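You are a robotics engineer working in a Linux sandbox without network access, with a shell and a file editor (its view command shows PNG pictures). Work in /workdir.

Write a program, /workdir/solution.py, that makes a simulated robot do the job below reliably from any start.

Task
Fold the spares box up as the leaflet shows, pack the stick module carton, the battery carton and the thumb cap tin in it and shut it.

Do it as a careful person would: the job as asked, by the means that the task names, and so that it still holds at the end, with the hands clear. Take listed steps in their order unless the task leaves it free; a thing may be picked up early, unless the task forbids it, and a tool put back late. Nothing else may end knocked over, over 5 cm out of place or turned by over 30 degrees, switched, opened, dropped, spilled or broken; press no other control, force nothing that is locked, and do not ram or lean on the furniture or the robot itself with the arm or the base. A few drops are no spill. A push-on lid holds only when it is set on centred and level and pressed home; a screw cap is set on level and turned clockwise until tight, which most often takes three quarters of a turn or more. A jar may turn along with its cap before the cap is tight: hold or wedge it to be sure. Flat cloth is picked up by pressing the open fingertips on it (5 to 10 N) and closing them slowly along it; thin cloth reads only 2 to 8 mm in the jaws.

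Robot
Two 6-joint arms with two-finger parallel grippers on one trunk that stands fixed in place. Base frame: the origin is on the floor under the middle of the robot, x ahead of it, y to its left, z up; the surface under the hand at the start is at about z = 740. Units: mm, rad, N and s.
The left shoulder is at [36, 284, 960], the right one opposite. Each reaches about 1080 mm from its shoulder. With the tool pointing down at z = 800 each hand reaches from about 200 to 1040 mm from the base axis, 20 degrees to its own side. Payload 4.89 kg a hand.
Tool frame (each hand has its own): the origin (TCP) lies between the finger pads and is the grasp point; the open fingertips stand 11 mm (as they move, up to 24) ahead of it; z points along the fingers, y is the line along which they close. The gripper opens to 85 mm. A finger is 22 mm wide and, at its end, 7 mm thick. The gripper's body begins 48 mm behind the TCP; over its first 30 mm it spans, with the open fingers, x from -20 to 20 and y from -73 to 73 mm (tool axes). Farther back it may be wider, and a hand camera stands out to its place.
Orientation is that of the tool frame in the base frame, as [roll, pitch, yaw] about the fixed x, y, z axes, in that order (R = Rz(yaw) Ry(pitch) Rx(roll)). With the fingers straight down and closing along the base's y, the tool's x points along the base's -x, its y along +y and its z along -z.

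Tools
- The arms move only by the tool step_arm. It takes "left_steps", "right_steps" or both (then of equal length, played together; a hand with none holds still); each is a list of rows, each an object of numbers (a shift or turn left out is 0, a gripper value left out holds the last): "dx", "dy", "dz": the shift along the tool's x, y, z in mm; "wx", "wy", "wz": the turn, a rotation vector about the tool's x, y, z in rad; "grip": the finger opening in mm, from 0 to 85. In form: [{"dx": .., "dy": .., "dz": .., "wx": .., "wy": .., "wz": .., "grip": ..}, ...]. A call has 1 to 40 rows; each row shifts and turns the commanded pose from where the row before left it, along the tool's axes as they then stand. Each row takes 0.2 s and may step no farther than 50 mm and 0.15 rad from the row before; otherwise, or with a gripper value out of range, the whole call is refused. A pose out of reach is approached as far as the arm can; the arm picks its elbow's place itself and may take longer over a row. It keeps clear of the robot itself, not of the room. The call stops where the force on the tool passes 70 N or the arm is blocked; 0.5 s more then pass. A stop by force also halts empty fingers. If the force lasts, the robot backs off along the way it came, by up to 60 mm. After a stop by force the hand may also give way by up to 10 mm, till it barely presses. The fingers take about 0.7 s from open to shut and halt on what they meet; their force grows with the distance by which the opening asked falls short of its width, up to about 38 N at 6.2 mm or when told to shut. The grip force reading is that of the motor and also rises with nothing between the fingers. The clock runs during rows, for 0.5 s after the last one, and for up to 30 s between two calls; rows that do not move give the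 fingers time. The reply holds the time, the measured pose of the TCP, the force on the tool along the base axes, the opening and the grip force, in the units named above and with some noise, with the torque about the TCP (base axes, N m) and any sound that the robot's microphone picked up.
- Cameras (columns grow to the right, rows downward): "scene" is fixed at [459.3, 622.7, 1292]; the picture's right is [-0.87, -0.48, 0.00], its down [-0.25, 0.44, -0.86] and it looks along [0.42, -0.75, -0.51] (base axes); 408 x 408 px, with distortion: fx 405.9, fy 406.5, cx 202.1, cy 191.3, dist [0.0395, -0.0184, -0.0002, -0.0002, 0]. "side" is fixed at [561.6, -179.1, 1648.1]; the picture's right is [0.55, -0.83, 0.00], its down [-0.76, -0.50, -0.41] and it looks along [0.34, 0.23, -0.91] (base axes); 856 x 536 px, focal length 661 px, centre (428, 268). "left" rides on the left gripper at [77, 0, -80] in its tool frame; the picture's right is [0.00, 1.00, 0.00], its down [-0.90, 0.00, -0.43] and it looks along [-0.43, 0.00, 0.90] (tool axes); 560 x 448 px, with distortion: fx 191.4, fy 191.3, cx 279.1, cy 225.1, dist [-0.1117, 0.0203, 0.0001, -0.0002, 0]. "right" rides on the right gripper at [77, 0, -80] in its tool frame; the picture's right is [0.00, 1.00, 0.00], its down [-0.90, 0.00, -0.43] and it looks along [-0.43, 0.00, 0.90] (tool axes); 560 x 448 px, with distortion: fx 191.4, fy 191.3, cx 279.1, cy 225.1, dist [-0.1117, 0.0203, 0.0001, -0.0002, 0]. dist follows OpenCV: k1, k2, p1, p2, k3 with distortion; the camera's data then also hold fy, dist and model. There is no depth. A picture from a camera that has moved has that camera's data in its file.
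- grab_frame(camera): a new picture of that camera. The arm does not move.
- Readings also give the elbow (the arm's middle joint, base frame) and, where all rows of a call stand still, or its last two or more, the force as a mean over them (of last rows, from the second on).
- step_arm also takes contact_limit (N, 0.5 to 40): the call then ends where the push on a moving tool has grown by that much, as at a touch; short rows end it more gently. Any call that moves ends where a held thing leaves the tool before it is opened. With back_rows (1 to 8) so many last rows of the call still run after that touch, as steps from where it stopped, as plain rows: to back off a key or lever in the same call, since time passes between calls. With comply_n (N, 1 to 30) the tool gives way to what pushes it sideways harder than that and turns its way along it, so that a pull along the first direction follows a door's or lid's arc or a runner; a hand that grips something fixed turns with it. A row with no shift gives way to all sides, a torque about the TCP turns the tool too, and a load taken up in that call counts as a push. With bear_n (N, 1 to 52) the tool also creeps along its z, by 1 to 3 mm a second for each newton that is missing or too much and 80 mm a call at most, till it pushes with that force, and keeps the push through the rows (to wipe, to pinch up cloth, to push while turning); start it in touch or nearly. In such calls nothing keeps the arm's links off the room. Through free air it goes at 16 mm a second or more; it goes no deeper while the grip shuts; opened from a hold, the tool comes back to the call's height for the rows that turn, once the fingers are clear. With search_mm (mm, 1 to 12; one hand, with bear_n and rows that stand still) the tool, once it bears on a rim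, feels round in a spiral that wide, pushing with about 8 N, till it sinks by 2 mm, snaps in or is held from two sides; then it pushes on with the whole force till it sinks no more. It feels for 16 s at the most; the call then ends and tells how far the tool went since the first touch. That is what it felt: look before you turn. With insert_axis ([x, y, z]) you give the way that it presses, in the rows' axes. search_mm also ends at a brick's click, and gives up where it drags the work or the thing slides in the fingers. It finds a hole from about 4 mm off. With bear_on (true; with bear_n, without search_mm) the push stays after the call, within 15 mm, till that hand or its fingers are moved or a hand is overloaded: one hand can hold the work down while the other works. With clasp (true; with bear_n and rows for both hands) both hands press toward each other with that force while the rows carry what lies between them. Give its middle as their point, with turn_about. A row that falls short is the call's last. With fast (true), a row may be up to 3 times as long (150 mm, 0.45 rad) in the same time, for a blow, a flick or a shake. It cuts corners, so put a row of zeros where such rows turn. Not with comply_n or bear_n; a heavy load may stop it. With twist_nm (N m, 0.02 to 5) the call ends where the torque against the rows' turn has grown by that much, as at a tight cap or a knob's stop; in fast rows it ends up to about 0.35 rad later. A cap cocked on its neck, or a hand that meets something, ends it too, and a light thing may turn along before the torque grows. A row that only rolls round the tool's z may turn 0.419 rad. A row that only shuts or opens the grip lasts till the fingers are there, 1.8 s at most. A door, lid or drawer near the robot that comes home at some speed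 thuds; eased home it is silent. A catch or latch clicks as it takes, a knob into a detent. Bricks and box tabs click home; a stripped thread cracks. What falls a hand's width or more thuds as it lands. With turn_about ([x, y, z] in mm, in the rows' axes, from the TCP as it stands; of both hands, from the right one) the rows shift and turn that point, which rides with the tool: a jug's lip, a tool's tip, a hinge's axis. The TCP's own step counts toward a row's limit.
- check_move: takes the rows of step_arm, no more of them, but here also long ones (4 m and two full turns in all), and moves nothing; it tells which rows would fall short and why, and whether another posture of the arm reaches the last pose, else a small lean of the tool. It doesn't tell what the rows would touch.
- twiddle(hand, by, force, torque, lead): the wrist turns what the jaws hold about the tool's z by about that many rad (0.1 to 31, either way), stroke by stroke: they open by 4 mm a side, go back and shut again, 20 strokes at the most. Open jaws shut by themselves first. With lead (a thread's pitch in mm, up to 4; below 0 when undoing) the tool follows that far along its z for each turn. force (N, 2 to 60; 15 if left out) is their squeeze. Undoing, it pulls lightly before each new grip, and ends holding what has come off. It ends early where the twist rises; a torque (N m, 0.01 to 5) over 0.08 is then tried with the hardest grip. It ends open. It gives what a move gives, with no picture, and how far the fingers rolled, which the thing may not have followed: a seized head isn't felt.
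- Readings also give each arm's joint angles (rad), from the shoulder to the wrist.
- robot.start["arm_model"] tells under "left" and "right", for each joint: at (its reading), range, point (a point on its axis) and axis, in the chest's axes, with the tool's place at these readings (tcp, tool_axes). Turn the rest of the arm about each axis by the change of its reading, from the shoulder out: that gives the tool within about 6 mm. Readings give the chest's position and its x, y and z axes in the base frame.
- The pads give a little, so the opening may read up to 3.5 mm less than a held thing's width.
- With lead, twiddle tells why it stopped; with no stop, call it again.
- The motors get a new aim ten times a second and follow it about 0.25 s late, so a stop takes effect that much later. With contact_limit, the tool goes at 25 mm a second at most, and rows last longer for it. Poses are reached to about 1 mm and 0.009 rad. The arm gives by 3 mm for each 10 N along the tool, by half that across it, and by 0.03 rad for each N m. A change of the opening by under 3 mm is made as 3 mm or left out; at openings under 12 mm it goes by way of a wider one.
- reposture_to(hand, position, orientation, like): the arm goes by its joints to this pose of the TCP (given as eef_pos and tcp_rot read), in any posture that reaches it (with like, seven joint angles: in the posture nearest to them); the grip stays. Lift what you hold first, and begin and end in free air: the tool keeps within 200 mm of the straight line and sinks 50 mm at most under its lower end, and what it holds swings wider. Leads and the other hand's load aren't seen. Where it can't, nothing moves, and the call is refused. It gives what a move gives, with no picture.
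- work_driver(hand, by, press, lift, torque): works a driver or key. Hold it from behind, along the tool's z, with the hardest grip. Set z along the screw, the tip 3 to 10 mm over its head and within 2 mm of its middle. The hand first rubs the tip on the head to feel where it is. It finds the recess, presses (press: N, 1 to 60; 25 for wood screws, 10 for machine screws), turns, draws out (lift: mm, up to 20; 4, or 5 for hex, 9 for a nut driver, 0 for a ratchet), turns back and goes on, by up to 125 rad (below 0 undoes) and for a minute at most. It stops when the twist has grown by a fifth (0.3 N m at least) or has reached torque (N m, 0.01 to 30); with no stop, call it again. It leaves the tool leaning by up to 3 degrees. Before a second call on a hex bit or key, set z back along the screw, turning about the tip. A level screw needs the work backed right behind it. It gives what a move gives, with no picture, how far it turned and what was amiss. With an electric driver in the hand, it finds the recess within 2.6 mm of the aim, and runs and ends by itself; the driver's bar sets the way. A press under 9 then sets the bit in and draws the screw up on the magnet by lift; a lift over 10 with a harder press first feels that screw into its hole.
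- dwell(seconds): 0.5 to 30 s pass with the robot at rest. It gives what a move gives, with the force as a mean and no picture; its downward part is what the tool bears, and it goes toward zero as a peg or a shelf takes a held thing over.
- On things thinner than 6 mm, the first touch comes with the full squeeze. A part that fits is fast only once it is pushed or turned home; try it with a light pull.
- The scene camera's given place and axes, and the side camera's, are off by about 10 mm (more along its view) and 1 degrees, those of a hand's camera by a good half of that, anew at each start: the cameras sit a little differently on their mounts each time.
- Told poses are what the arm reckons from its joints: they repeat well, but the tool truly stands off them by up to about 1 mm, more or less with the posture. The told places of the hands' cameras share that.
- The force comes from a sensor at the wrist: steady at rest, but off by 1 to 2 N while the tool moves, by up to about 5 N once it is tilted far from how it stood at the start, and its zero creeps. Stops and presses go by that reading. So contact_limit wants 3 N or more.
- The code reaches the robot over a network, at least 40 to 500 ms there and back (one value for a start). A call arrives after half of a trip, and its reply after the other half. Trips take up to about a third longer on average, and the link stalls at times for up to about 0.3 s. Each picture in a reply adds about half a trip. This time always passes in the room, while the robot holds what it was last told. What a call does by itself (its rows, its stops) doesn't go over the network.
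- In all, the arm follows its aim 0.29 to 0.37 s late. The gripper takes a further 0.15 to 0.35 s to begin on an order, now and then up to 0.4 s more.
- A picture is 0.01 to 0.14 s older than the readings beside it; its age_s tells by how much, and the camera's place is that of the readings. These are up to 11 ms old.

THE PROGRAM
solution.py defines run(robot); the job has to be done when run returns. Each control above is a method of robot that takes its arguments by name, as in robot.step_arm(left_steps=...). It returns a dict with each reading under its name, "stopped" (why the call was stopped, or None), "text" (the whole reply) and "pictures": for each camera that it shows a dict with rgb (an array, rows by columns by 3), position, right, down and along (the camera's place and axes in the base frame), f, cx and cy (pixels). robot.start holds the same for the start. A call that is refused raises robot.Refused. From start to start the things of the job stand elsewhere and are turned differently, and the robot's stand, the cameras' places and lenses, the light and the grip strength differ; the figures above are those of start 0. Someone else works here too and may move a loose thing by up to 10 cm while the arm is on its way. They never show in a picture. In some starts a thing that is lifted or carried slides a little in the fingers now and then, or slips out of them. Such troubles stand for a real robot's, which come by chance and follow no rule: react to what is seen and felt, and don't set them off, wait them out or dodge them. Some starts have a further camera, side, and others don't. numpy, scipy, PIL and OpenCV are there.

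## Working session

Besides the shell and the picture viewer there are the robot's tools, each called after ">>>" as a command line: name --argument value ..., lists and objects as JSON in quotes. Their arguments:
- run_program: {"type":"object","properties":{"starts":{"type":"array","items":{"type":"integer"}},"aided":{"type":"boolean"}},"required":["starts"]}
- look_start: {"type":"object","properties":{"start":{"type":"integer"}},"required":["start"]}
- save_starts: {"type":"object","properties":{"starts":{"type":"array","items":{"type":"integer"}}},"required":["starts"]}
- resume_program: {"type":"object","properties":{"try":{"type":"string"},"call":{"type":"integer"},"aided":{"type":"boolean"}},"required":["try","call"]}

Start 0 reads:
t: 0.0
left_eef_pos: [524.1, 200.5, 1014.1]
left_tcp_rot: [3.138, 0.002, 3.14]
left_ft_force: [0.0, 0.0, 0.0]
left_wrist_torque: [0.0, 0.0, 0.0]
left_width: 85.3
left_finger_force: 0.1
left_joint angles: [0.178, 0.059, 0.0, 1.845, 1.904, 1.574, 0.176]
left_elbow: [84.0, 409.0, 1383.9]
right_eef_pos: [651.7, -212.6, 1026.7]
right_tcp_rot: [3.142, 0.0, 3.14]
right_ft_force: [0.0, 0.0, 0.0]
right_wrist_torque: [0.0, 0.0, 0.0]
right_width: 85.3
right_finger_force: 0.0
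right_joint angles: [0.122, 0.316, 0.0, 1.499, 1.815, 1.571, 0.122]
right_elbow: [190.0, -397.2, 1364.0]
chest position: [0.1, 0.0, 960.1]
chest axes: [[1.0, -0.0004, 0.0], [0.0004, 1.0, 0.0], [0.0, 0.0, 1.0]]
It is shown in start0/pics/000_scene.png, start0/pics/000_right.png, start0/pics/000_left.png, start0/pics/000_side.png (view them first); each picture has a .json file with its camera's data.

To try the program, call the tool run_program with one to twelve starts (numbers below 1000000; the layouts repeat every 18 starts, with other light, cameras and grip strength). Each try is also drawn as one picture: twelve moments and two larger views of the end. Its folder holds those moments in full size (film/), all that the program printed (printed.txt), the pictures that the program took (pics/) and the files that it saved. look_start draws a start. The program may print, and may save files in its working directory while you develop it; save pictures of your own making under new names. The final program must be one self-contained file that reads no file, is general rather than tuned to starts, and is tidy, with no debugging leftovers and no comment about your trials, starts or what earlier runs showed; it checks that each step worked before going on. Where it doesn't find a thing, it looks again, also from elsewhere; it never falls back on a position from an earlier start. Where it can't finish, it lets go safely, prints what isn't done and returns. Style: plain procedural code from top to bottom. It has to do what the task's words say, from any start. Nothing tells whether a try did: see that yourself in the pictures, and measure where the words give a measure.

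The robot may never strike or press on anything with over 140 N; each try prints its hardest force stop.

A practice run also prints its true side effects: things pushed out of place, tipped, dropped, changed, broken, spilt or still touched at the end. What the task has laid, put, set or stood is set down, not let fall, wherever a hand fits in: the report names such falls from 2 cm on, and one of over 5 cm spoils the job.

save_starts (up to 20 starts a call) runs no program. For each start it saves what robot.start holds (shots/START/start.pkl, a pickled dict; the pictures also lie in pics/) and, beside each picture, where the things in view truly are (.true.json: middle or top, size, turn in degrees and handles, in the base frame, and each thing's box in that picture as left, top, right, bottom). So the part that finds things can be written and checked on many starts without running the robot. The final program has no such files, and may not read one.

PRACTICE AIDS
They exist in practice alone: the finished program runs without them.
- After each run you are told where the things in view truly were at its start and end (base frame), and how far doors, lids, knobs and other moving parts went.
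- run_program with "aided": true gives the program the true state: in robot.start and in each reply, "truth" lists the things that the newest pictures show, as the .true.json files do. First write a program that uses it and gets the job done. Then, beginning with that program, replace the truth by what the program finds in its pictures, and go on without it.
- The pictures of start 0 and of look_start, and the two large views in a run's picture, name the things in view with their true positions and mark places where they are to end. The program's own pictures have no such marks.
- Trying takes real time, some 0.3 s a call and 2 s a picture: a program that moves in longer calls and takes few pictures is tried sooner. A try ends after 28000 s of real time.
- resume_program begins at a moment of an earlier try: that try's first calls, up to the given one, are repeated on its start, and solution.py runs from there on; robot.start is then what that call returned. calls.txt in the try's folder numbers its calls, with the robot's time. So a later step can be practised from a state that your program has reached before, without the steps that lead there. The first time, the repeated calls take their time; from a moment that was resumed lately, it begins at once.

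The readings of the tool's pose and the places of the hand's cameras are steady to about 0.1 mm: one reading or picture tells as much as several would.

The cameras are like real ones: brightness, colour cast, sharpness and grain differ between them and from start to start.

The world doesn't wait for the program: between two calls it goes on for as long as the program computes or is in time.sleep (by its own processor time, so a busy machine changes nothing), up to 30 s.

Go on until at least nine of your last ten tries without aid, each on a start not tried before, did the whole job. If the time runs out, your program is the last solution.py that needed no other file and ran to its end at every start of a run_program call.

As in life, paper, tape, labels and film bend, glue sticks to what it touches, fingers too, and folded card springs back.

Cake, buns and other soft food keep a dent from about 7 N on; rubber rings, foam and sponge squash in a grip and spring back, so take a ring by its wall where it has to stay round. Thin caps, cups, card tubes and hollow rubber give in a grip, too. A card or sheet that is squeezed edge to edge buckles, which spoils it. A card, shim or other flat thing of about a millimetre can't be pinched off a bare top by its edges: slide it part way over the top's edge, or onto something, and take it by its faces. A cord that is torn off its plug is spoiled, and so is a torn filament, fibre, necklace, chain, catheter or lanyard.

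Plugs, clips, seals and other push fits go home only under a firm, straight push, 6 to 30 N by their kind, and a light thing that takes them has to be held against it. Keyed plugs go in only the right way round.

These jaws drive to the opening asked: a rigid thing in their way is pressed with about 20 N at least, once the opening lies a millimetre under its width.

```bash
cd /workdir; ls -laR . | head -50; cat start0/pics/*.json; nproc; python3 --version
```

```text
.:
total 16
drwxr-xr-x  4 agent agent 4096 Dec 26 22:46 .
drwxr-xr-x 22 root  root  4096 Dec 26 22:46 ..
drwxr-xr-x  2 agent agent 4096 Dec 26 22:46 pics
drwxr-xr-x  3 agent agent 4096 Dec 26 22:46 start0

./pics:
total 8
drwxr-xr-x 2 agent agent 4096 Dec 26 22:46 .
drwxr-xr-x 4 agent agent 4096 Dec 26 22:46 ..

./start0:
total 12
drwxr-xr-x 3 agent agent 4096 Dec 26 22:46 .
drwxr-xr-x 4 agent agent 4096 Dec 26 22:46 ..
drwxr-xr-x 2 agent agent 4096 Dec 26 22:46 pics

./start0/pics:
total 1720
drwxr-xr-x 2 agent agent   4096 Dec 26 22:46 .
drwxr-xr-x 3 agent agent   4096 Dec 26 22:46 ..
-rw-r--r-- 1 agent agent    271 Jan  1  1970 000_left.json
-rw-r--r-- 1 agent agent 328707 Jan  1  1970 000_left.png
-rw-r--r-- 1 agent agent    272 Jan  1  1970 000_right.json
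-rw-r--r-- 1 agent agent 334903 Jan  1  1970 000_right.png
-rw-r--r-- 1 agent agent    275 Jan  1  1970 000_scene.json
-rw-r--r-- 1 agent agent 285075 Jan  1  1970 000_scene.png
-rw-r--r-- 1 agent agent    197 Jan  1  1970 000_side.json
-rw-r--r-- 1 agent agent 781933 Jan  1  1970 000_side.png
{"position": [446.5, 200.6, 1094.7], "right": [0.0036, 1.0, 0.0033], "down": [0.9023, -0.0046, 0.431], "along": [0.4311, 0.0013, -0.9023], "f": 191.4, "cx": 279.1, "cy": 225.1, "fy": 191.3, "dist": [-0.1117, 0.0203, 0.0001, -0.0002, 0], "model": "radial", "age_s": 0.111}{"position": [575.6, -213.0, 1106.5], "right": [0.0027, 1.0, -0.0], "down": [0.9031, -0.0024, 0.4294], "along": [0.4294, -0.0012, -0.9032], "f": 191.4, "cx": 279.1, "cy": 225.1, "fy": 191.3, "dist": [-0.1117, 0.0203, 0.0001, -0.0002, 0], "model": "radial", "age_s": 0.102}{"position": [459.3, 622.7, 1292.0], "right": [-0.8746, -0.4848, 0.0], "down": [-0.2457, 0.4432, -0.8621], "along": [0.418, -0.754, -0.5068], "f": 405.9, "cx": 202.1, "cy": 191.3, "fy": 406.5, "dist": [0.0395, -0.0184, -0.0002, -0.0002, 0], "model": "radial", "age_s": 0.112}{"position": [561.6, -179.1, 1648.1], "right": [0.5529, -0.8332, 0.0], "down": [-0.7598, -0.5042, -0.4104], "along": [0.3419, 0.2269, -0.9119], "f": 661.1, "cx": 428.0, "cy": 268.0, "age_s": 0.086}2
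Python 3.13.15
```

View /workdir/start0/pics/000_scene.png

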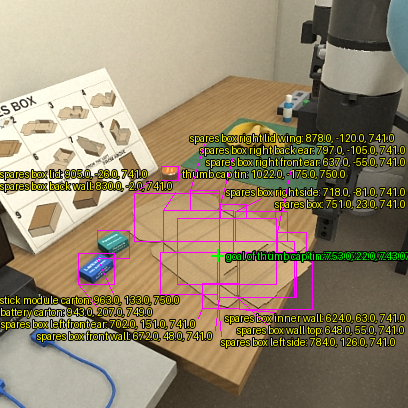

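View /workdir/start0/pics/000_side.png

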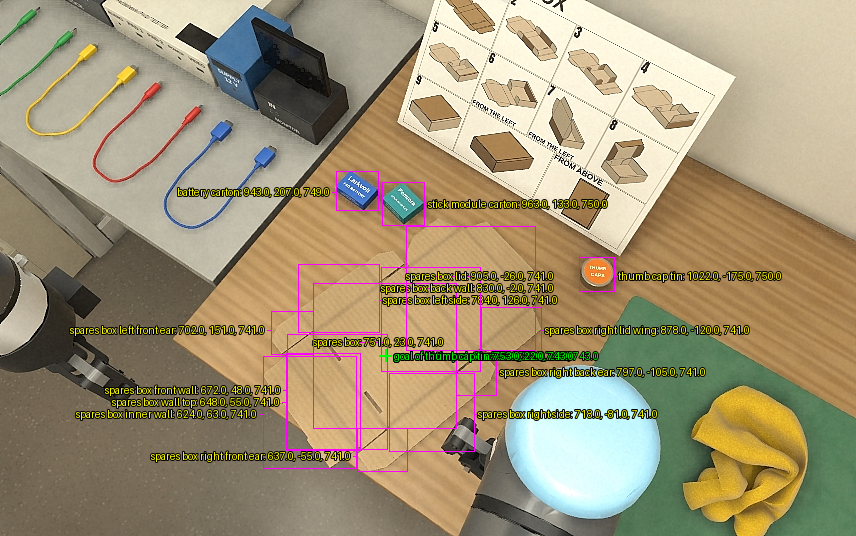

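View /workdir/start0/pics/000_left.png

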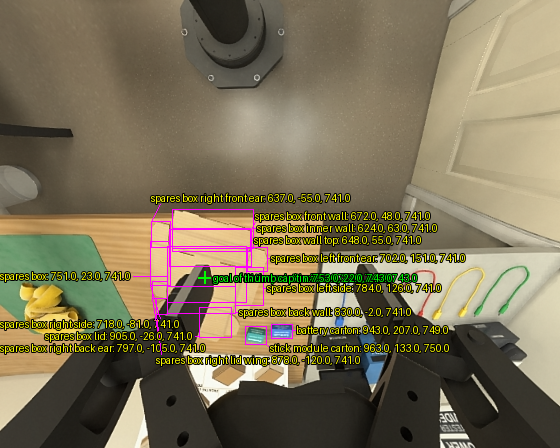

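View /workdir/start0/pics/000_right.png

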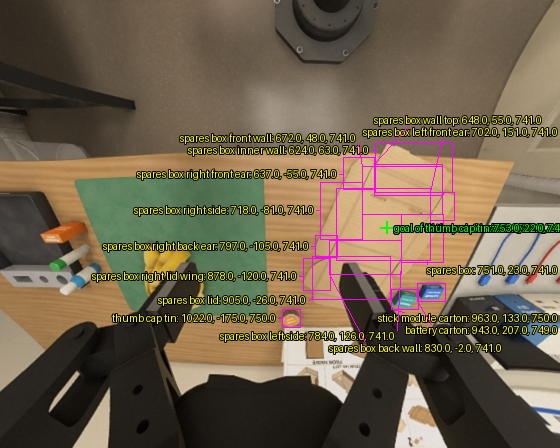

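>>> save_starts --starts '[0,1,2,3,4,5,6,7,8,9,10,11,12,13,14,15,16,17]'

```text
shots/0: start.pkl, pics/000_scene.true.json, pics/000_right.true.json, pics/000_left.true.json, pics/000_side.true.json
shots/1: start.pkl, pics/000_scene.true.json, pics/000_right.true.json, pics/000_left.true.json, pics/000_side.true.json
shots/2: start.pkl, pics/000_scene.true.json, pics/000_right.true.json, pics/000_left.true.json, pics/000_side.true.json
shots/3: start.pkl, pics/000_scene.true.json, pics/000_right.true.json, pics/000_left.true.json, pics/000_side.true.json
shots/4: start.pkl, pics/000_scene.true.json, pics/000_right.true.json, pics/000_left.true.json, pics/000_side.true.json
shots/5: start.pkl, pics/000_scene.true.json, pics/000_right.true.json, pics/000_left.true.json, pics/000_side.true.json
shots/6: start.pkl, pics/000_scene.true.json, pics/000_right.true.json, pics/000_left.true.json, pics/000_side.true.json
shots/7: start.pkl, pics/000_scene.true.json, pics/000_right.true.json, pics/000_left.true.json, pics/000_side.true.json
shots/8: start.pkl, pics/000_scene.true.json, pics/000_right.true.json, pics/000_left.true.json, pics/000_side.true.json
shots/9: start.pkl, pics/000_scene.true.json, pics/000_right.true.json, pics/000_left.true.json, pics/000_side.true.json
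shots/10: start.pkl, pics/000_scene.true.json, pics/000_right.true.json, pics/000_left.true.json, pics/000_side.true.json
shots/11: start.pkl, pics/000_scene.true.json, pics/000_right.true.json, pics/000_left.true.json, pics/000_side.true.json
shots/12: start.pkl, pics/000_scene.true.json, pics/000_right.true.json, pics/000_left.true.json, pics/000_side.true.json
shots/13: start.pkl, pics/000_scene.true.json, pics/000_right.true.json, pics/000_left.true.json, pics/000_side.true.json
shots/14: start.pkl, pics/000_scene.true.json, pics/000_right.true.json, pics/000_left.true.json, pics/000_side.true.json
shots/15: start.pkl, pics/000_scene.true.json, pics/000_right.true.json, pics/000_left.true.json, pics/000_side.true.json
shots/16: start.pkl, pics/000_scene.true.json, pics/000_right.true.json, pics/000_left.true.json, pics/000_side.true.json
shots/17: start.pkl, pics/000_scene.true.json, pics/000_right.true.json, pics/000_left.true.json, pics/000_side.true.json
```

```bash
cd /workdir; ls shots/0 shots/0/pics; python3 -c "
import json
d=json.load(open('shots/0/pics/000_side.true.json'))
print(json.dumps(d,indent=0)[:200])
for t in (d if isinstance(d,list) else d.items()): print(t)
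"; python3 -c "
import pickle
d=pickle.load(open('shots/0/start.pkl','rb'))
for k,v in d.items():
    if k!='pictures': print(k, v)
print({k:list(v.keys()) for k,v in d['pictures'].items()})
"; pip list 2>/dev/null
```

```text
shots/0:
pics
start.pkl

shots/0/pics:
000_left.json
000_left.png
000_left.true.json
000_right.json
000_right.png
000_right.true.json
000_scene.json
000_scene.png
000_scene.true.json
000_side.json
000_side.png
000_side.true.json
{
"time_s": 0.0,
"things": [
{
"name": "spares box",
"centre": [
751.0,
23.0,
741.0
],
"size": [
173.0,
123.0,
3.0
],
"yaw": -108.0,
"tilt": 0,
"foot_top_z": [
740.0,
743.0
],
"box": [
313,
283,
456,

('time_s', 0.0)
('things', [{'name': 'spares box', 'centre': [751.0, 23.0, 741.0], 'size': [173.0, 123.0, 3.0], 'yaw': -108.0, 'tilt': 0, 'foot_top_z': [740.0, 743.0], 'box': [313, 283, 456, 428]}, {'name': 'stick module carton', 'centre': [963.0, 133.0, 750.0], 'size': [50.0, 42.0, 20.0], 'yaw': -105.0, 'tilt': 0, 'foot_top_z': [740.0, 760.0], 'box': [382, 182, 424, 225]}, {'name': 'spares box inside', 'top': [753.0, 22.0, 743.0], 'size': [146.0, 86.0], 'yaw': -108.0}, {'name': 'battery carton', 'centre': [943.0, 207.0, 749.0], 'size': [56.0, 36.0, 18.0], 'yaw': -95.0, 'tilt': 0, 'foot_top_z': [740.0, 758.0], 'box': [336, 171, 378, 210]}, {'name': 'thumb cap tin', 'centre': [1022.0, -175.0, 750.0], 'size': [48.0, 48.0, 20.0], 'yaw': -63.0, 'tilt': 0, 'foot_top_z': [740.0, 760.0], 'box': [579, 257, 614, 291]}, {'name': 'spares box right side', 'centre': [718.0, -81.0, 741.0], 'moves': 'turns', 'axis': [-0.95, 0.3, 0.0], 'pivot': [725.0, -60.0, 741.0], 'now': 0.0, 'shut_open': [90.0, 0.0], 'box': [389, 373, 474, 451]}, {'name': 'spares box inner wall', 'centre': [624.0, 63.0, 741.0], 'handles': [[612.0, 66.0, 741.0]], 'moves':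 'turns', 'axis': [0.3, 0.95, 0.0], 'pivot': [645.0, 56.0, 741.0], 'now': -0.0, 'shut_open': [90.0, 0.0], 'box': [263, 356, 356, 468]}, {'name': 'spares box right front ear', 'centre': [637.0, -55.0, 741.0], 'handles': [[618.0, -44.0, 741.0]], 'moves': 'turns', 'axis': [0.3, 0.95, 0.0], 'pivot': [663.0, -64.0, 741.0], 'now': -0.0, 'shut_open': [90.0, 0.0], 'box': [357, 428, 407, 471]}, {'name': 'spares box left front ear', 'centre': [702.0, 151.0, 741.0], 'handles': [[680.0, 149.0, 741.0]], 'moves': 'turns', 'axis': [0.3, 0.95, 0.0], 'pivot': [728.0, 144.0, 741.0], 'now': -0.0, 'shut_open': [90.0, 0.0], 'box': [271, 311, 313, 354]}, {'name': 'spares box wall top', 'centre': [648.0, 55.0, 741.0], 'moves': 'turns', 'axis': [0.3, 0.95, 0.0], 'pivot': [651.0, 54.0, 741.0], 'now': -0.0, 'shut_open': [90.0, 0.0], 'box': [286, 353, 360, 450]}, {'name': 'spares box right back ear', 'centre': [797.0, -105.0, 741.0], 'handles': [[816.0, -107.0, 741.0]], 'moves': 'turns', 'axis': [-0.3, -0.95, 0.0], 'pivot': [774.0, -99.0, 741.0], 'now': 0.0, 'shut_open': [90.0, 0.0], 'box': [456, 353, 496, 395]}, {'name': 'spares box front wall', 'centre': [672.0, 48.0, 741.0], 'moves': 'turns', 'axis': [0.3, 0.95, 0.0], 'pivot': [692.0, 41.0, 741.0], 'now': -0.0, 'shut_open': [90.0, 0.0], 'box': [287, 334, 387, 449]}, {'name': 'spares box right lid wing', 'centre': [878.0, -120.0, 741.0], 'handles': [[884.0, -134.0, 741.0]], 'moves': 'turns', 'axis': [-0.95, 0.3, 0.0], 'pivot': [880.0, -104.0, 741.0], 'now': 0.0, 'shut_open': [90.0, 0.0], 'box': [481, 307, 541, 353]}, {'name': 'spares box left side', 'centre': [784.0, 126.0, 741.0], 'moves': 'turns', 'axis': [0.95, -0.3, 0.0], 'pivot': [777.0, 105.0, 741.0], 'now': 0.0, 'shut_open': [90.0, 0.0], 'box': [298, 264, 379, 332]}, {'name': 'spares box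 back wall', 'centre': [830.0, -2.0, 741.0], 'moves': 'turns', 'axis': [-0.3, -0.95, 0.0], 'pivot': [810.0, 4.0, 741.0], 'now': -0.0, 'shut_open': [90.0, 0.0], 'box': [381, 267, 480, 371]}, {'name': 'spares box lid', 'centre': [905.0, -26.0, 741.0], 'moves': 'turns', 'axis': [-0.3, -0.95, 0.0], 'pivot': [851.0, -9.0, 741.0], 'now': -0.0, 'shut_open': [90.0, 0.0], 'box': [406, 226, 535, 350]}])
stopped None
text t: 0.0
left_eef_pos: [524.1, 200.5, 1014.1]
left_tcp_rot: [3.138, 0.002, 3.14]
left_ft_force: [0.0, 0.0, 0.0]
left_wrist_torque: [0.0, 0.0, 0.0]
left_width: 85.3
left_finger_force: 0.1
left_joint angles: [0.178, 0.059, 0.0, 1.845, 1.904, 1.574, 0.176]
left_elbow: [84.0, 409.0, 1383.9]
right_eef_pos: [651.7, -212.6, 1026.7]
right_tcp_rot: [3.142, 0.0, 3.14]
right_ft_force: [0.0, 0.0, 0.0]
right_wrist_torque: [0.0, 0.0, 0.0]
right_width: 85.3
right_finger_force: 0.0
right_joint angles: [0.122, 0.316, 0.0, 1.499, 1.815, 1.571, 0.122]
right_elbow: [190.0, -397.2, 1364.0]
chest position: [0.1, 0.0, 960.1]
chest axes: [[1.0, -0.0004, 0.0], [0.0004, 1.0, 0.0], [0.0, 0.0, 1.0]]
t 0.0
left_eef_pos [524.1, 200.5, 1014.1]
left_tcp_rot [3.138, 0.002, 3.14]
left_ft_force [0.0, 0.0, 0.0]
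left_wrist_torque [0.0, 0.0, 0.0]
left_width 85.3
left_finger_force 0.1
left_joint angles [0.178, 0.059, 0.0, 1.845, 1.904, 1.574, 0.176]
left_elbow [84.0, 409.0, 1383.9]
right_eef_pos [651.7, -212.6, 1026.7]
right_tcp_rot [3.142, 0.0, 3.14]
right_ft_force [0.0, 0.0, 0.0]
right_wrist_torque [0.0, 0.0, 0.0]
right_width 85.3
right_finger_force 0.0
right_joint angles [0.122, 0.316, 0.0, 1.499, 1.815, 1.571, 0.122]
right_elbow [190.0, -397.2, 1364.0]
chest position [0.1, 0.0, 960.1]
chest axes [[1.0, -0.0004, 0.0], [0.0004, 1.0, 0.0], [0.0, 0.0, 1.0]]
arm_model {'left': {'at': [0.17855, 0.05882, 0.0, 1.84481, 1.90415, 1.57359, 0.17663], 'range': [[-2.96706, 2.96706], [-1.65806, 1.95477], [0.0, 0.0], [0.03491, 2.86234], [-1.15192, 4.76475], [-2.96706, 2.96706], [-3.05433, 3.05433]], 'point': [[60.0, 420.0, 0.0], [35.5, 284.2, 0.0], [35.5, 284.2, 0.0], [83.3, 408.7, 424.3], [447.9, 342.9, 296.2], [425.4, 217.9, 296.2], [523.9, 200.4, 196.3]], 'axis': [[0.0, 0.0, -1.0], [0.1777, 0.9841, 0.0], [0.0, 0.0, 0.0], [0.1777, 0.9841, 0.0], [-0.1777, -0.9841, 0.0], [0.9841, -0.1777, 0.0006], [-0.0011, -0.0027, 1.0]], 'slides': [False, False, False, False, False, False, False], 'tcp': [524.0, 200.8, 54.2], 'tool_axes': [[-1.0, 0.0019, -0.001], [0.0019, 1.0, 0.0027], [0.0011, 0.0027, -1.0]]}, 'right': {'at': [0.12217, 0.3166, 0.0, 1.49871, 1.81444, 1.57115, 0.12305], 'range': [[-2.96706, 2.96706], [-1.65806, 1.95477], [0.0, 0.0], [0.03491, 2.86234], [-1.15192, 4.76475], [-2.96706, 2.96706], [-3.05433, 3.05433]], 'point': [[60.0, -420.0, 0.0], [43.2, -283.0, 0.0], [43.2, -283.0, 0.0], [190.5, -396.9, 403.9], [568.0, -350.6, 308.9], [552.5, -224.5, 308.9], [651.7, -212.4, 208.8]], 'axis': [[0.0, 0.0, 1.0], [-0.1219, 0.9925, 0.0], [0.0, 0.0, 0.0], [-0.1219, 0.9925, 0.0], [0.1219, -0.9925, 0.0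], [-0.9925, -0.1219, 0.0009], [-0.0009, -0.0005, -1.0]], 'slides': [False, False, False, False, False, False, False], 'tcp': [651.6, -212.5, 66.8], 'tool_axes': [[-1.0, 0.0008, 0.0009], [0.0008, 1.0, -0.0005], [-0.0009, -0.0005, -1.0]]}}
{'scene': ['position', 'right', 'down', 'along', 'f', 'cx', 'cy', 'fy', 'dist', 'model', 'age_s', 'rgb'], 'right': ['position', 'right', 'down', 'along', 'f', 'cx', 'cy', 'fy', 'dist', 'model', 'age_s', 'rgb'], 'left': ['position', 'right', 'down', 'along', 'f', 'cx', 'cy', 'fy', 'dist', 'model', 'age_s', 'rgb'], 'side': ['position', 'right', 'down', 'along', 'f', 'cx', 'cy', 'age_s', 'rgb']}
```

```bash
cd /workdir; mkdir -p v; python3 -c "
from PIL import Image
im=Image.open('shots/0/pics/000_side.png')
im.crop((390,0,750,270)).resize((1440,1080),Image.LANCZOS).save('v/leaf.png')
im.crop((230,190,590,490)).resize((1296,1080),Image.LANCZOS).save('v/blank.png')
"; ls shots/*/pics/000_side.png; python3 -m pip list 2>/dev/null; python3 -c "import cv2, scipy, numpy; print(cv2.__version__, scipy.__version__, numpy.__version__)"; python3 -c "import matplotlib; print(matplotlib.__version__)"; python3 -c "import mujoco"; which gcc g++ cc
```

```text
shots/0/pics/000_side.png
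shots/1/pics/000_side.png
shots/10/pics/000_side.png
shots/11/pics/000_side.png
shots/12/pics/000_side.png
shots/13/pics/000_side.png
shots/14/pics/000_side.png
shots/15/pics/000_side.png
shots/16/pics/000_side.png
shots/17/pics/000_side.png
shots/2/pics/000_side.png
shots/3/pics/000_side.png
shots/4/pics/000_side.png
shots/5/pics/000_side.png
shots/6/pics/000_side.png
shots/7/pics/000_side.png
shots/8/pics/000_side.png
shots/9/pics/000_side.png
4.12.0 1.16.1 2.3.5Traceback (most recent call last):
  File "<string>", line 1, in <module>
    import matplotlib; print(matplotlib.__version__)
    ^^^^^^^^^^^^^^^^^
ModuleNotFoundError: No module named 'matplotlib'
which: no gcc in (/usr/local/sbin:/usr/local/bin:/usr/sbin:/usr/bin:/sbin:/bin)
which: no g++ in (/usr/local/sbin:/usr/local/bin:/usr/sbin:/usr/bin:/sbin:/bin)
which: no cc in (/usr/local/sbin:/usr/local/bin:/usr/sbin:/usr/bin:/sbin:/bin)
```

View /workdir/v/leaf.png

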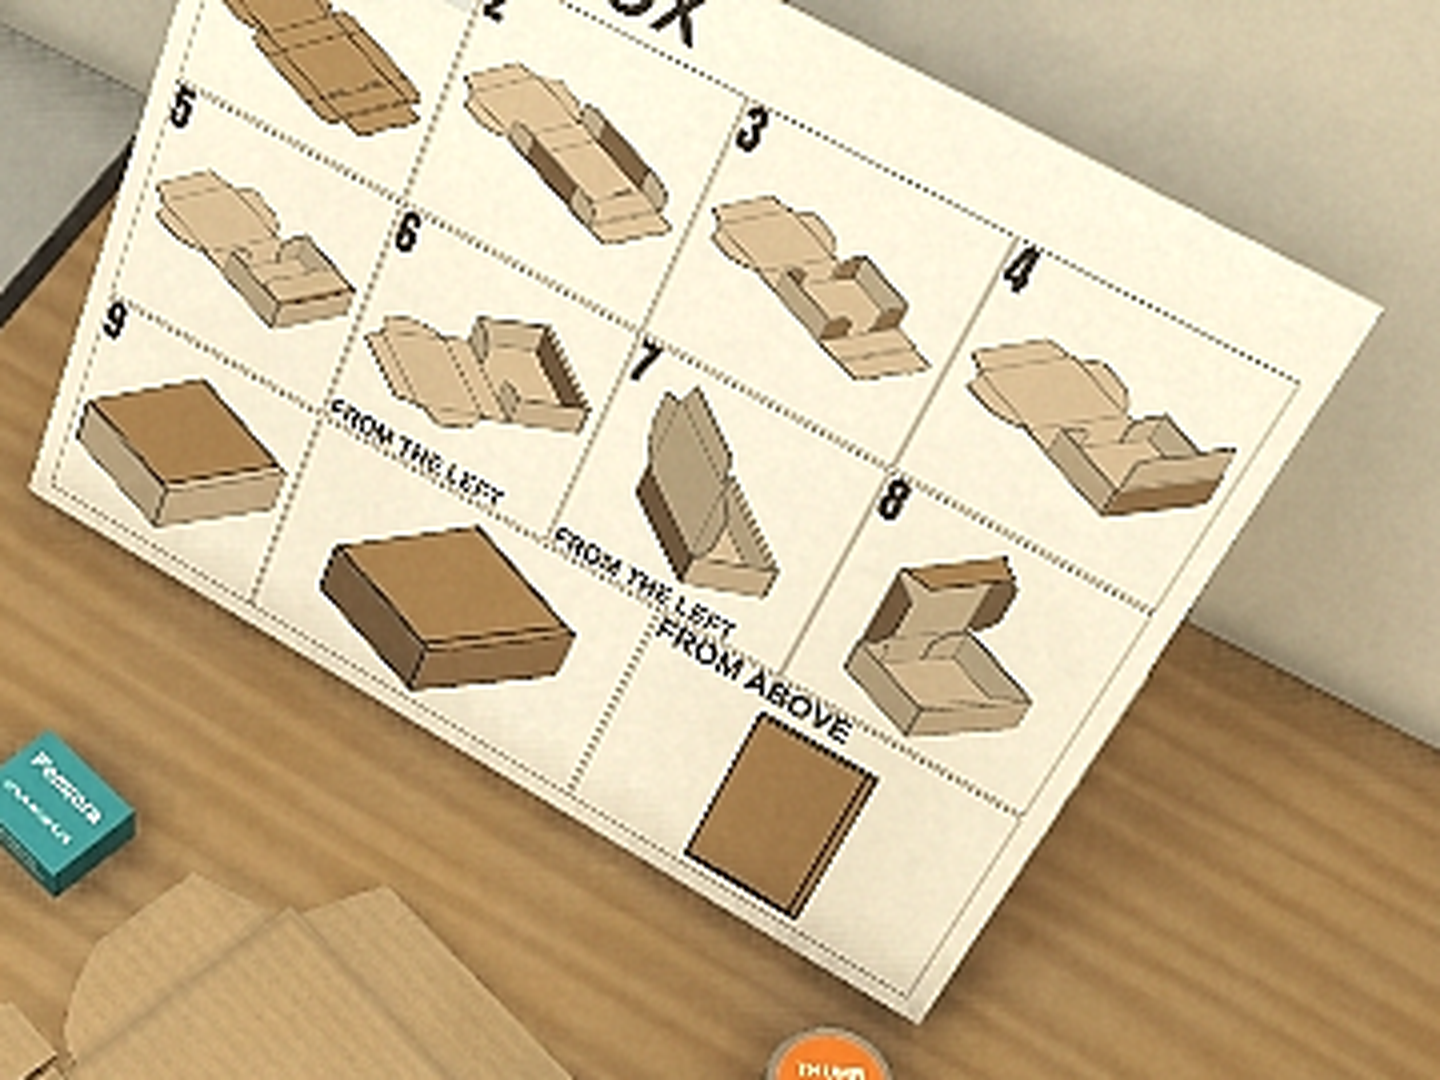

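View /workdir/v/blank.png

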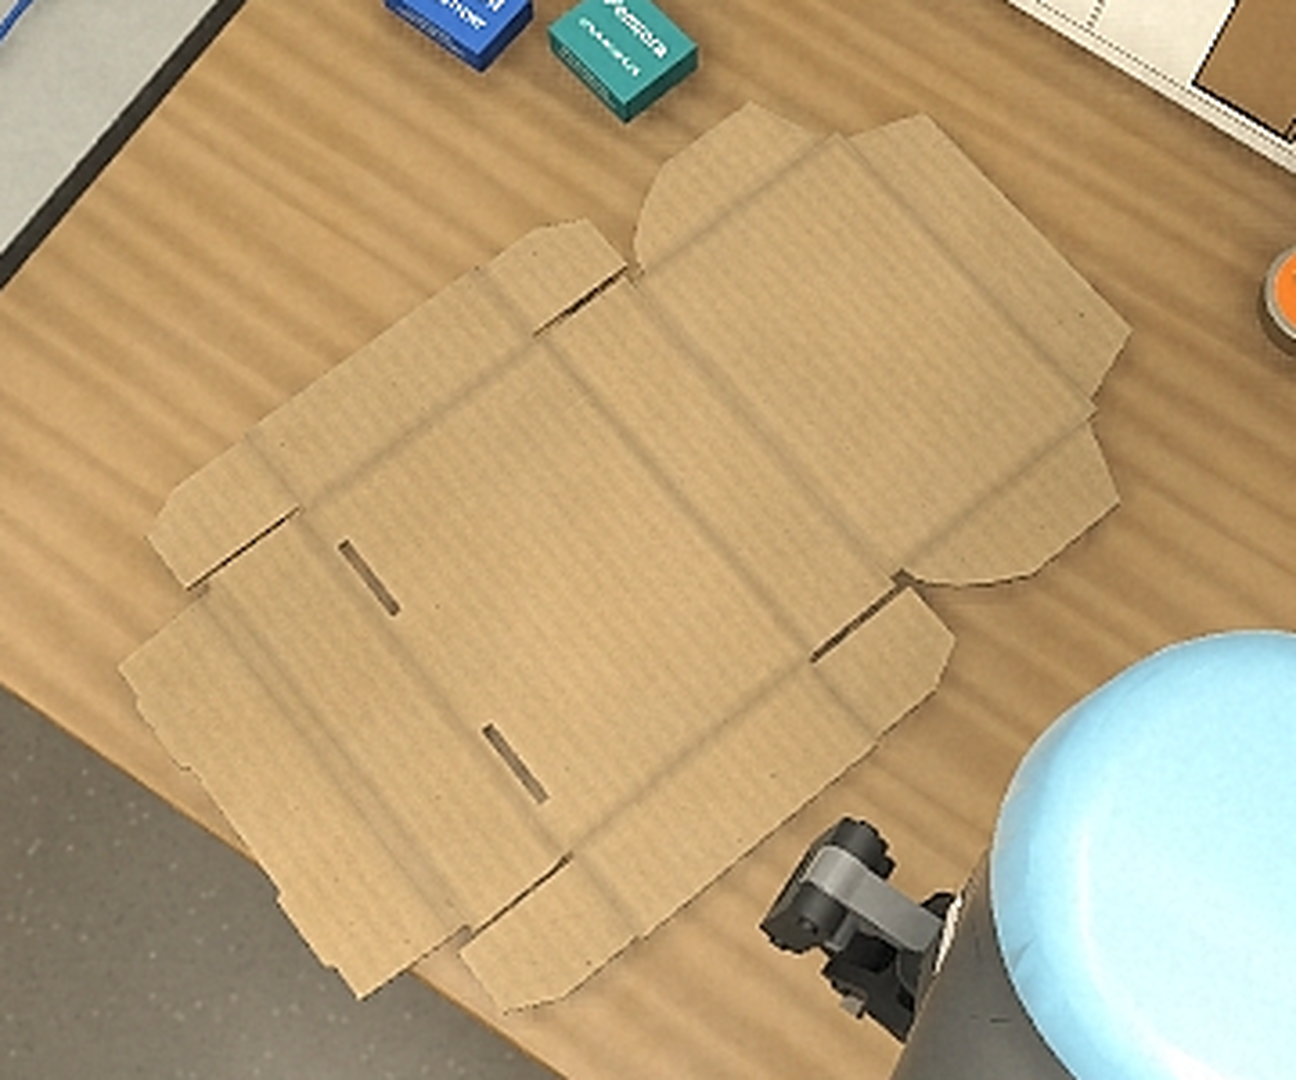

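View /workdir/v/all0.png

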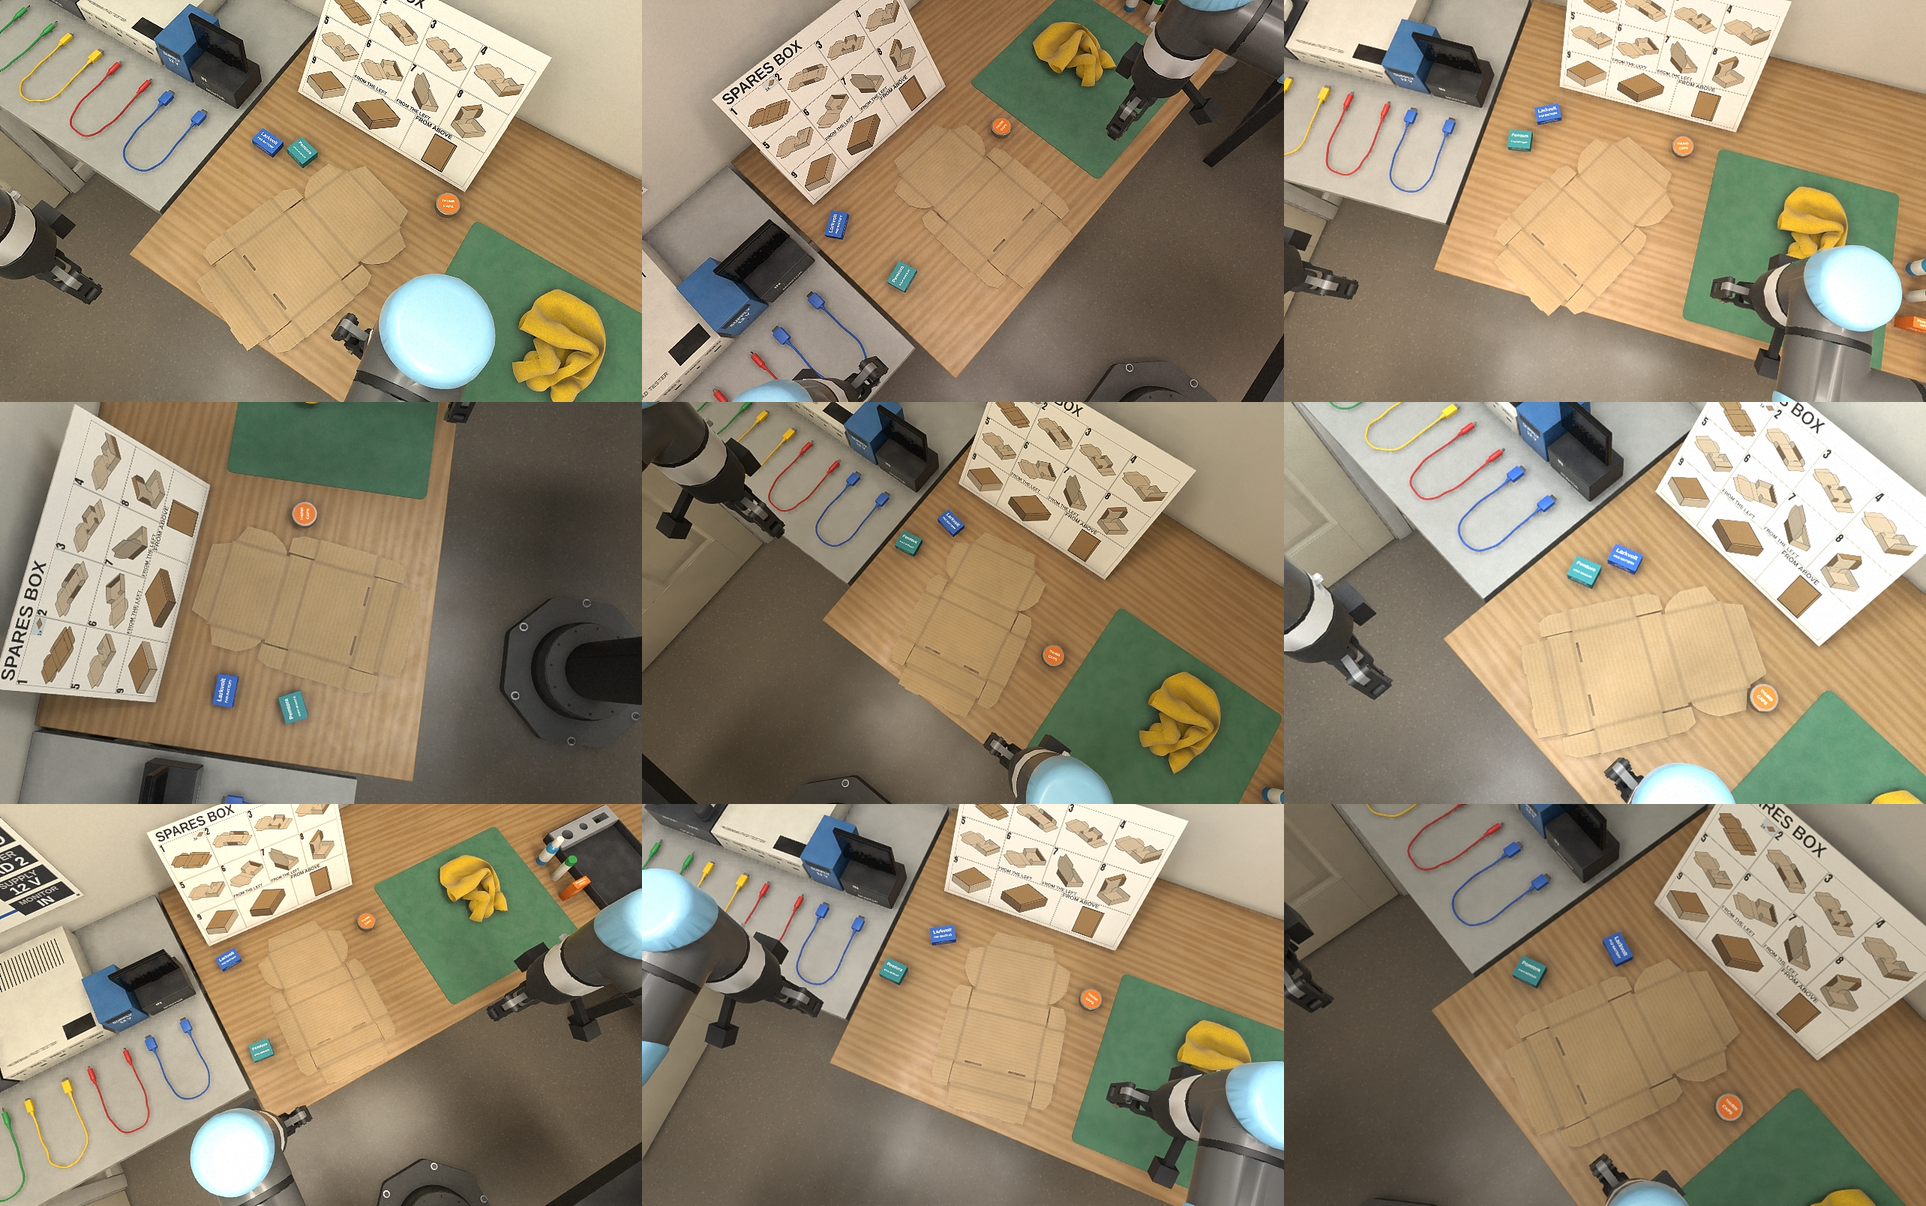

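View /workdir/v/all1.png

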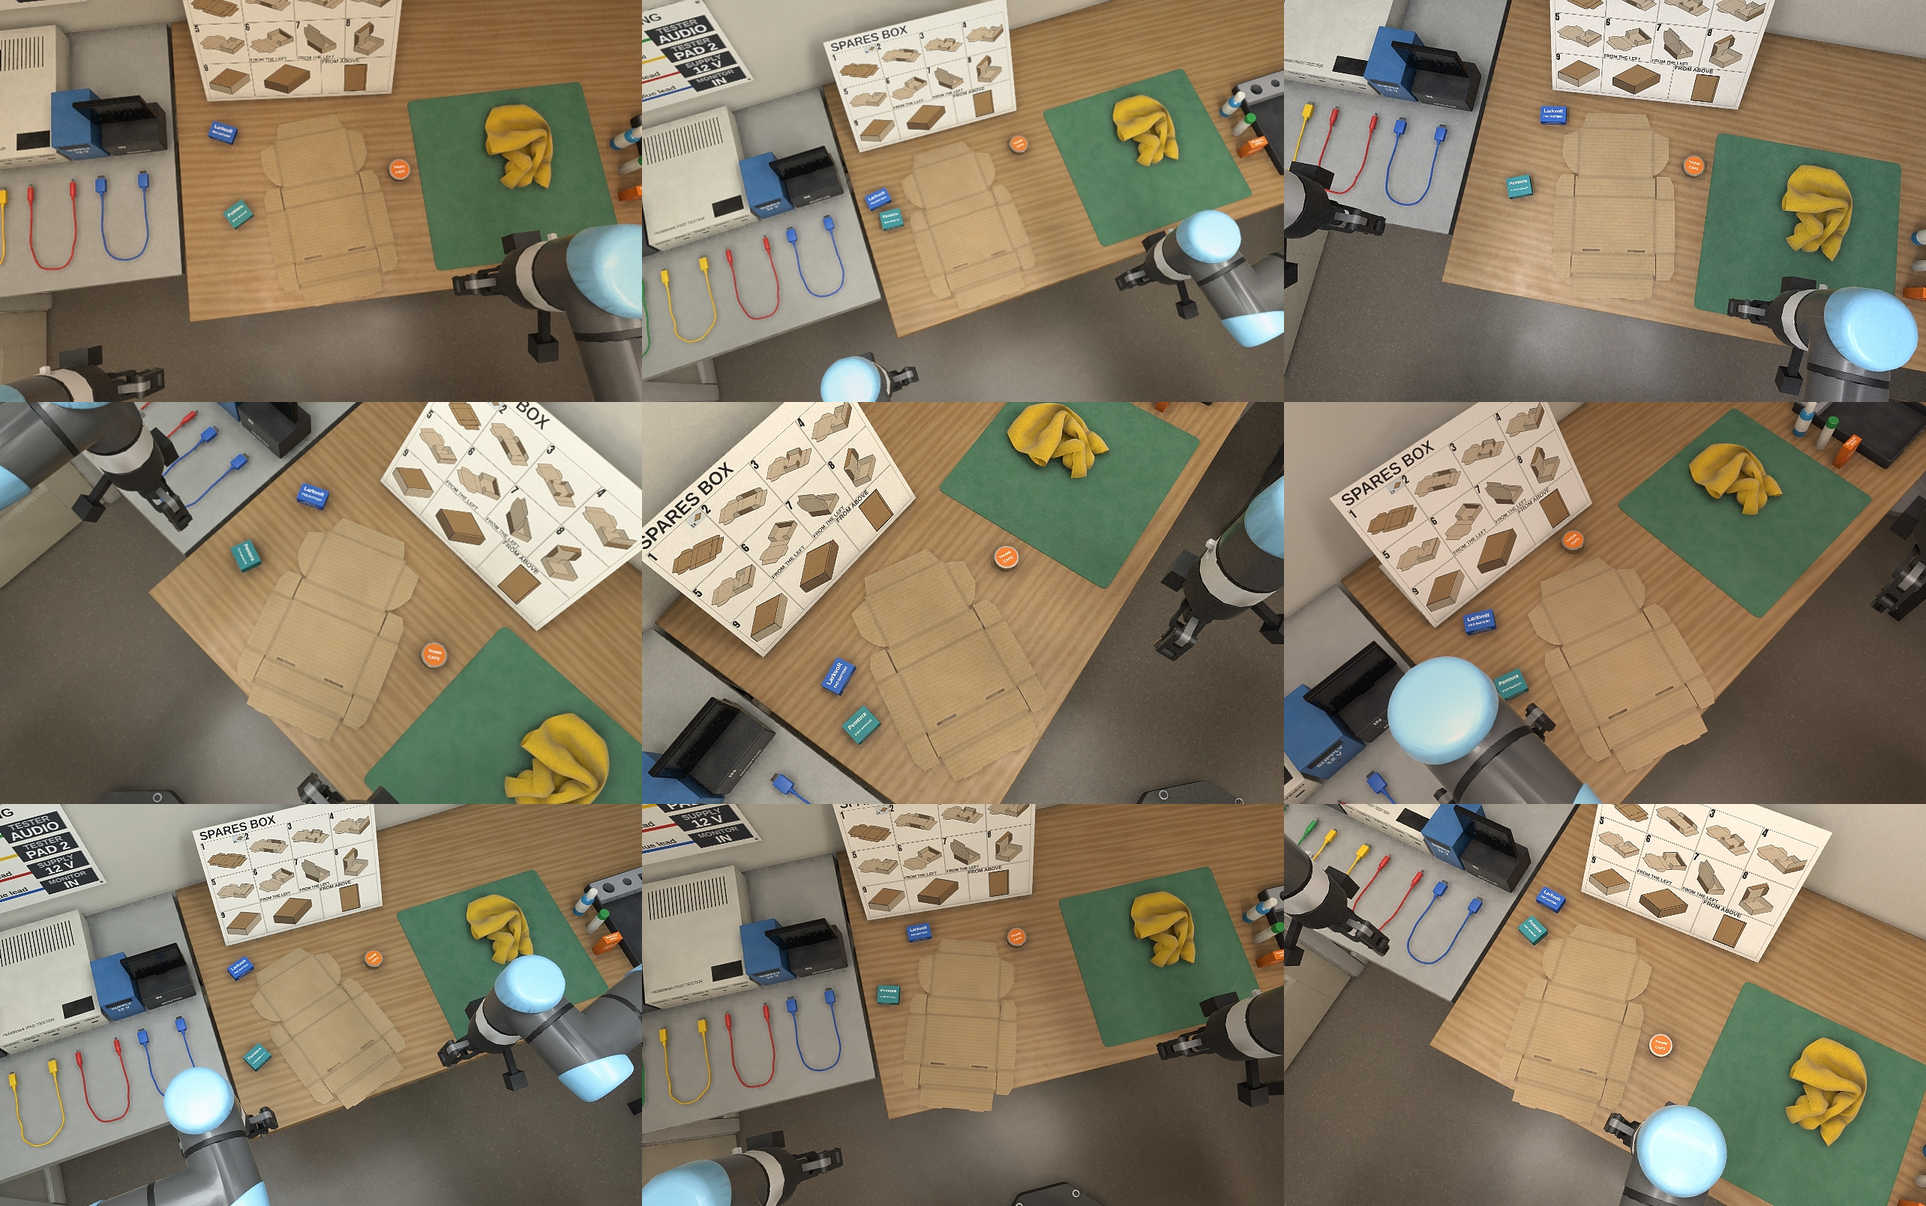

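```bash
cd /workdir; cat > solution.py <<'EOF'
import numpy as np, pickle, time
from scipy.spatial.transform import Rotation as Rot

def pose(r,h): return np.array(r[h+'_eef_pos'],float), Rot.from_euler('xyz', r[h+'_tcp_rot']).as_matrix()
def rows_to(p0,R0,p1,R1,n,grip=None):
    rv=Rot.from_matrix(R0.T@R1).as_rotvec(); rows=[]; R=R0
    for i in range(n):
        d=R.T@(p1-p0)/n
        row=dict(dx=d[0],dy=d[1],dz=d[2],wx=rv[0]/n,wy=rv[1]/n,wz=rv[2]/n)
        if grip is not None: row['grip']=grip
        rows.append({k:float(v) for k,v in row.items()}); R=R@Rot.from_rotvec(rv/n).as_matrix()
    return rows
def run(robot):
    r=robot.start
    print([a for a in dir(robot) if not a.startswith('_')])
    D=np.diag([-1.,1,-1])
    def go(h,p,R,grip=None):
        nonlocal r
        p0,R0=pose(r,h); p=np.array(p,float)
        n=int(max(np.linalg.norm(p-p0)/40,np.linalg.norm(Rot.from_matrix(R0.T@R).as_rotvec())/0.12))+1
        t=time.time()
        r=robot.step_arm(**{h+'_steps':rows_to(p0,R0,p,R,n,grip)})
        print(h,p,r[h+'_eef_pos'],r['stopped'],r['t'],list(r['pictures']),time.time()-t)
    shots=[]
    def shot(c):
        t=time.time()
        g=robot.grab_frame(camera=c); shots.append(g); print('shot',c,list(g),time.time()-t)
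    go('right',[650,-400,1030],D)
    print(r['text']); print(list(r))
    Ry=lambda a: Rot.from_euler('y',a,degrees=True).as_matrix()
    go('left',[780,30,900],Ry(25)@D)
    shot('left'); shot('side'); shot('scene')
    go('left',[680,40,820],Ry(25)@D); shot('left')
    go('left',[880,-10,820],Ry(25)@D); shot('left')
    go('left',[950,30,980],Ry(-10)@D); shot('left')
    go('left',[950,30,980],Ry(-10)@D,0); shot('left'); shot('side'); shot('scene')
    print(r['text'])
    print(robot.check_move(left_steps=[dict(dx=-100.)]))
    pickle.dump(shots,open('shots.pkl','wb'))
EOF
```

```text
(no output)
```

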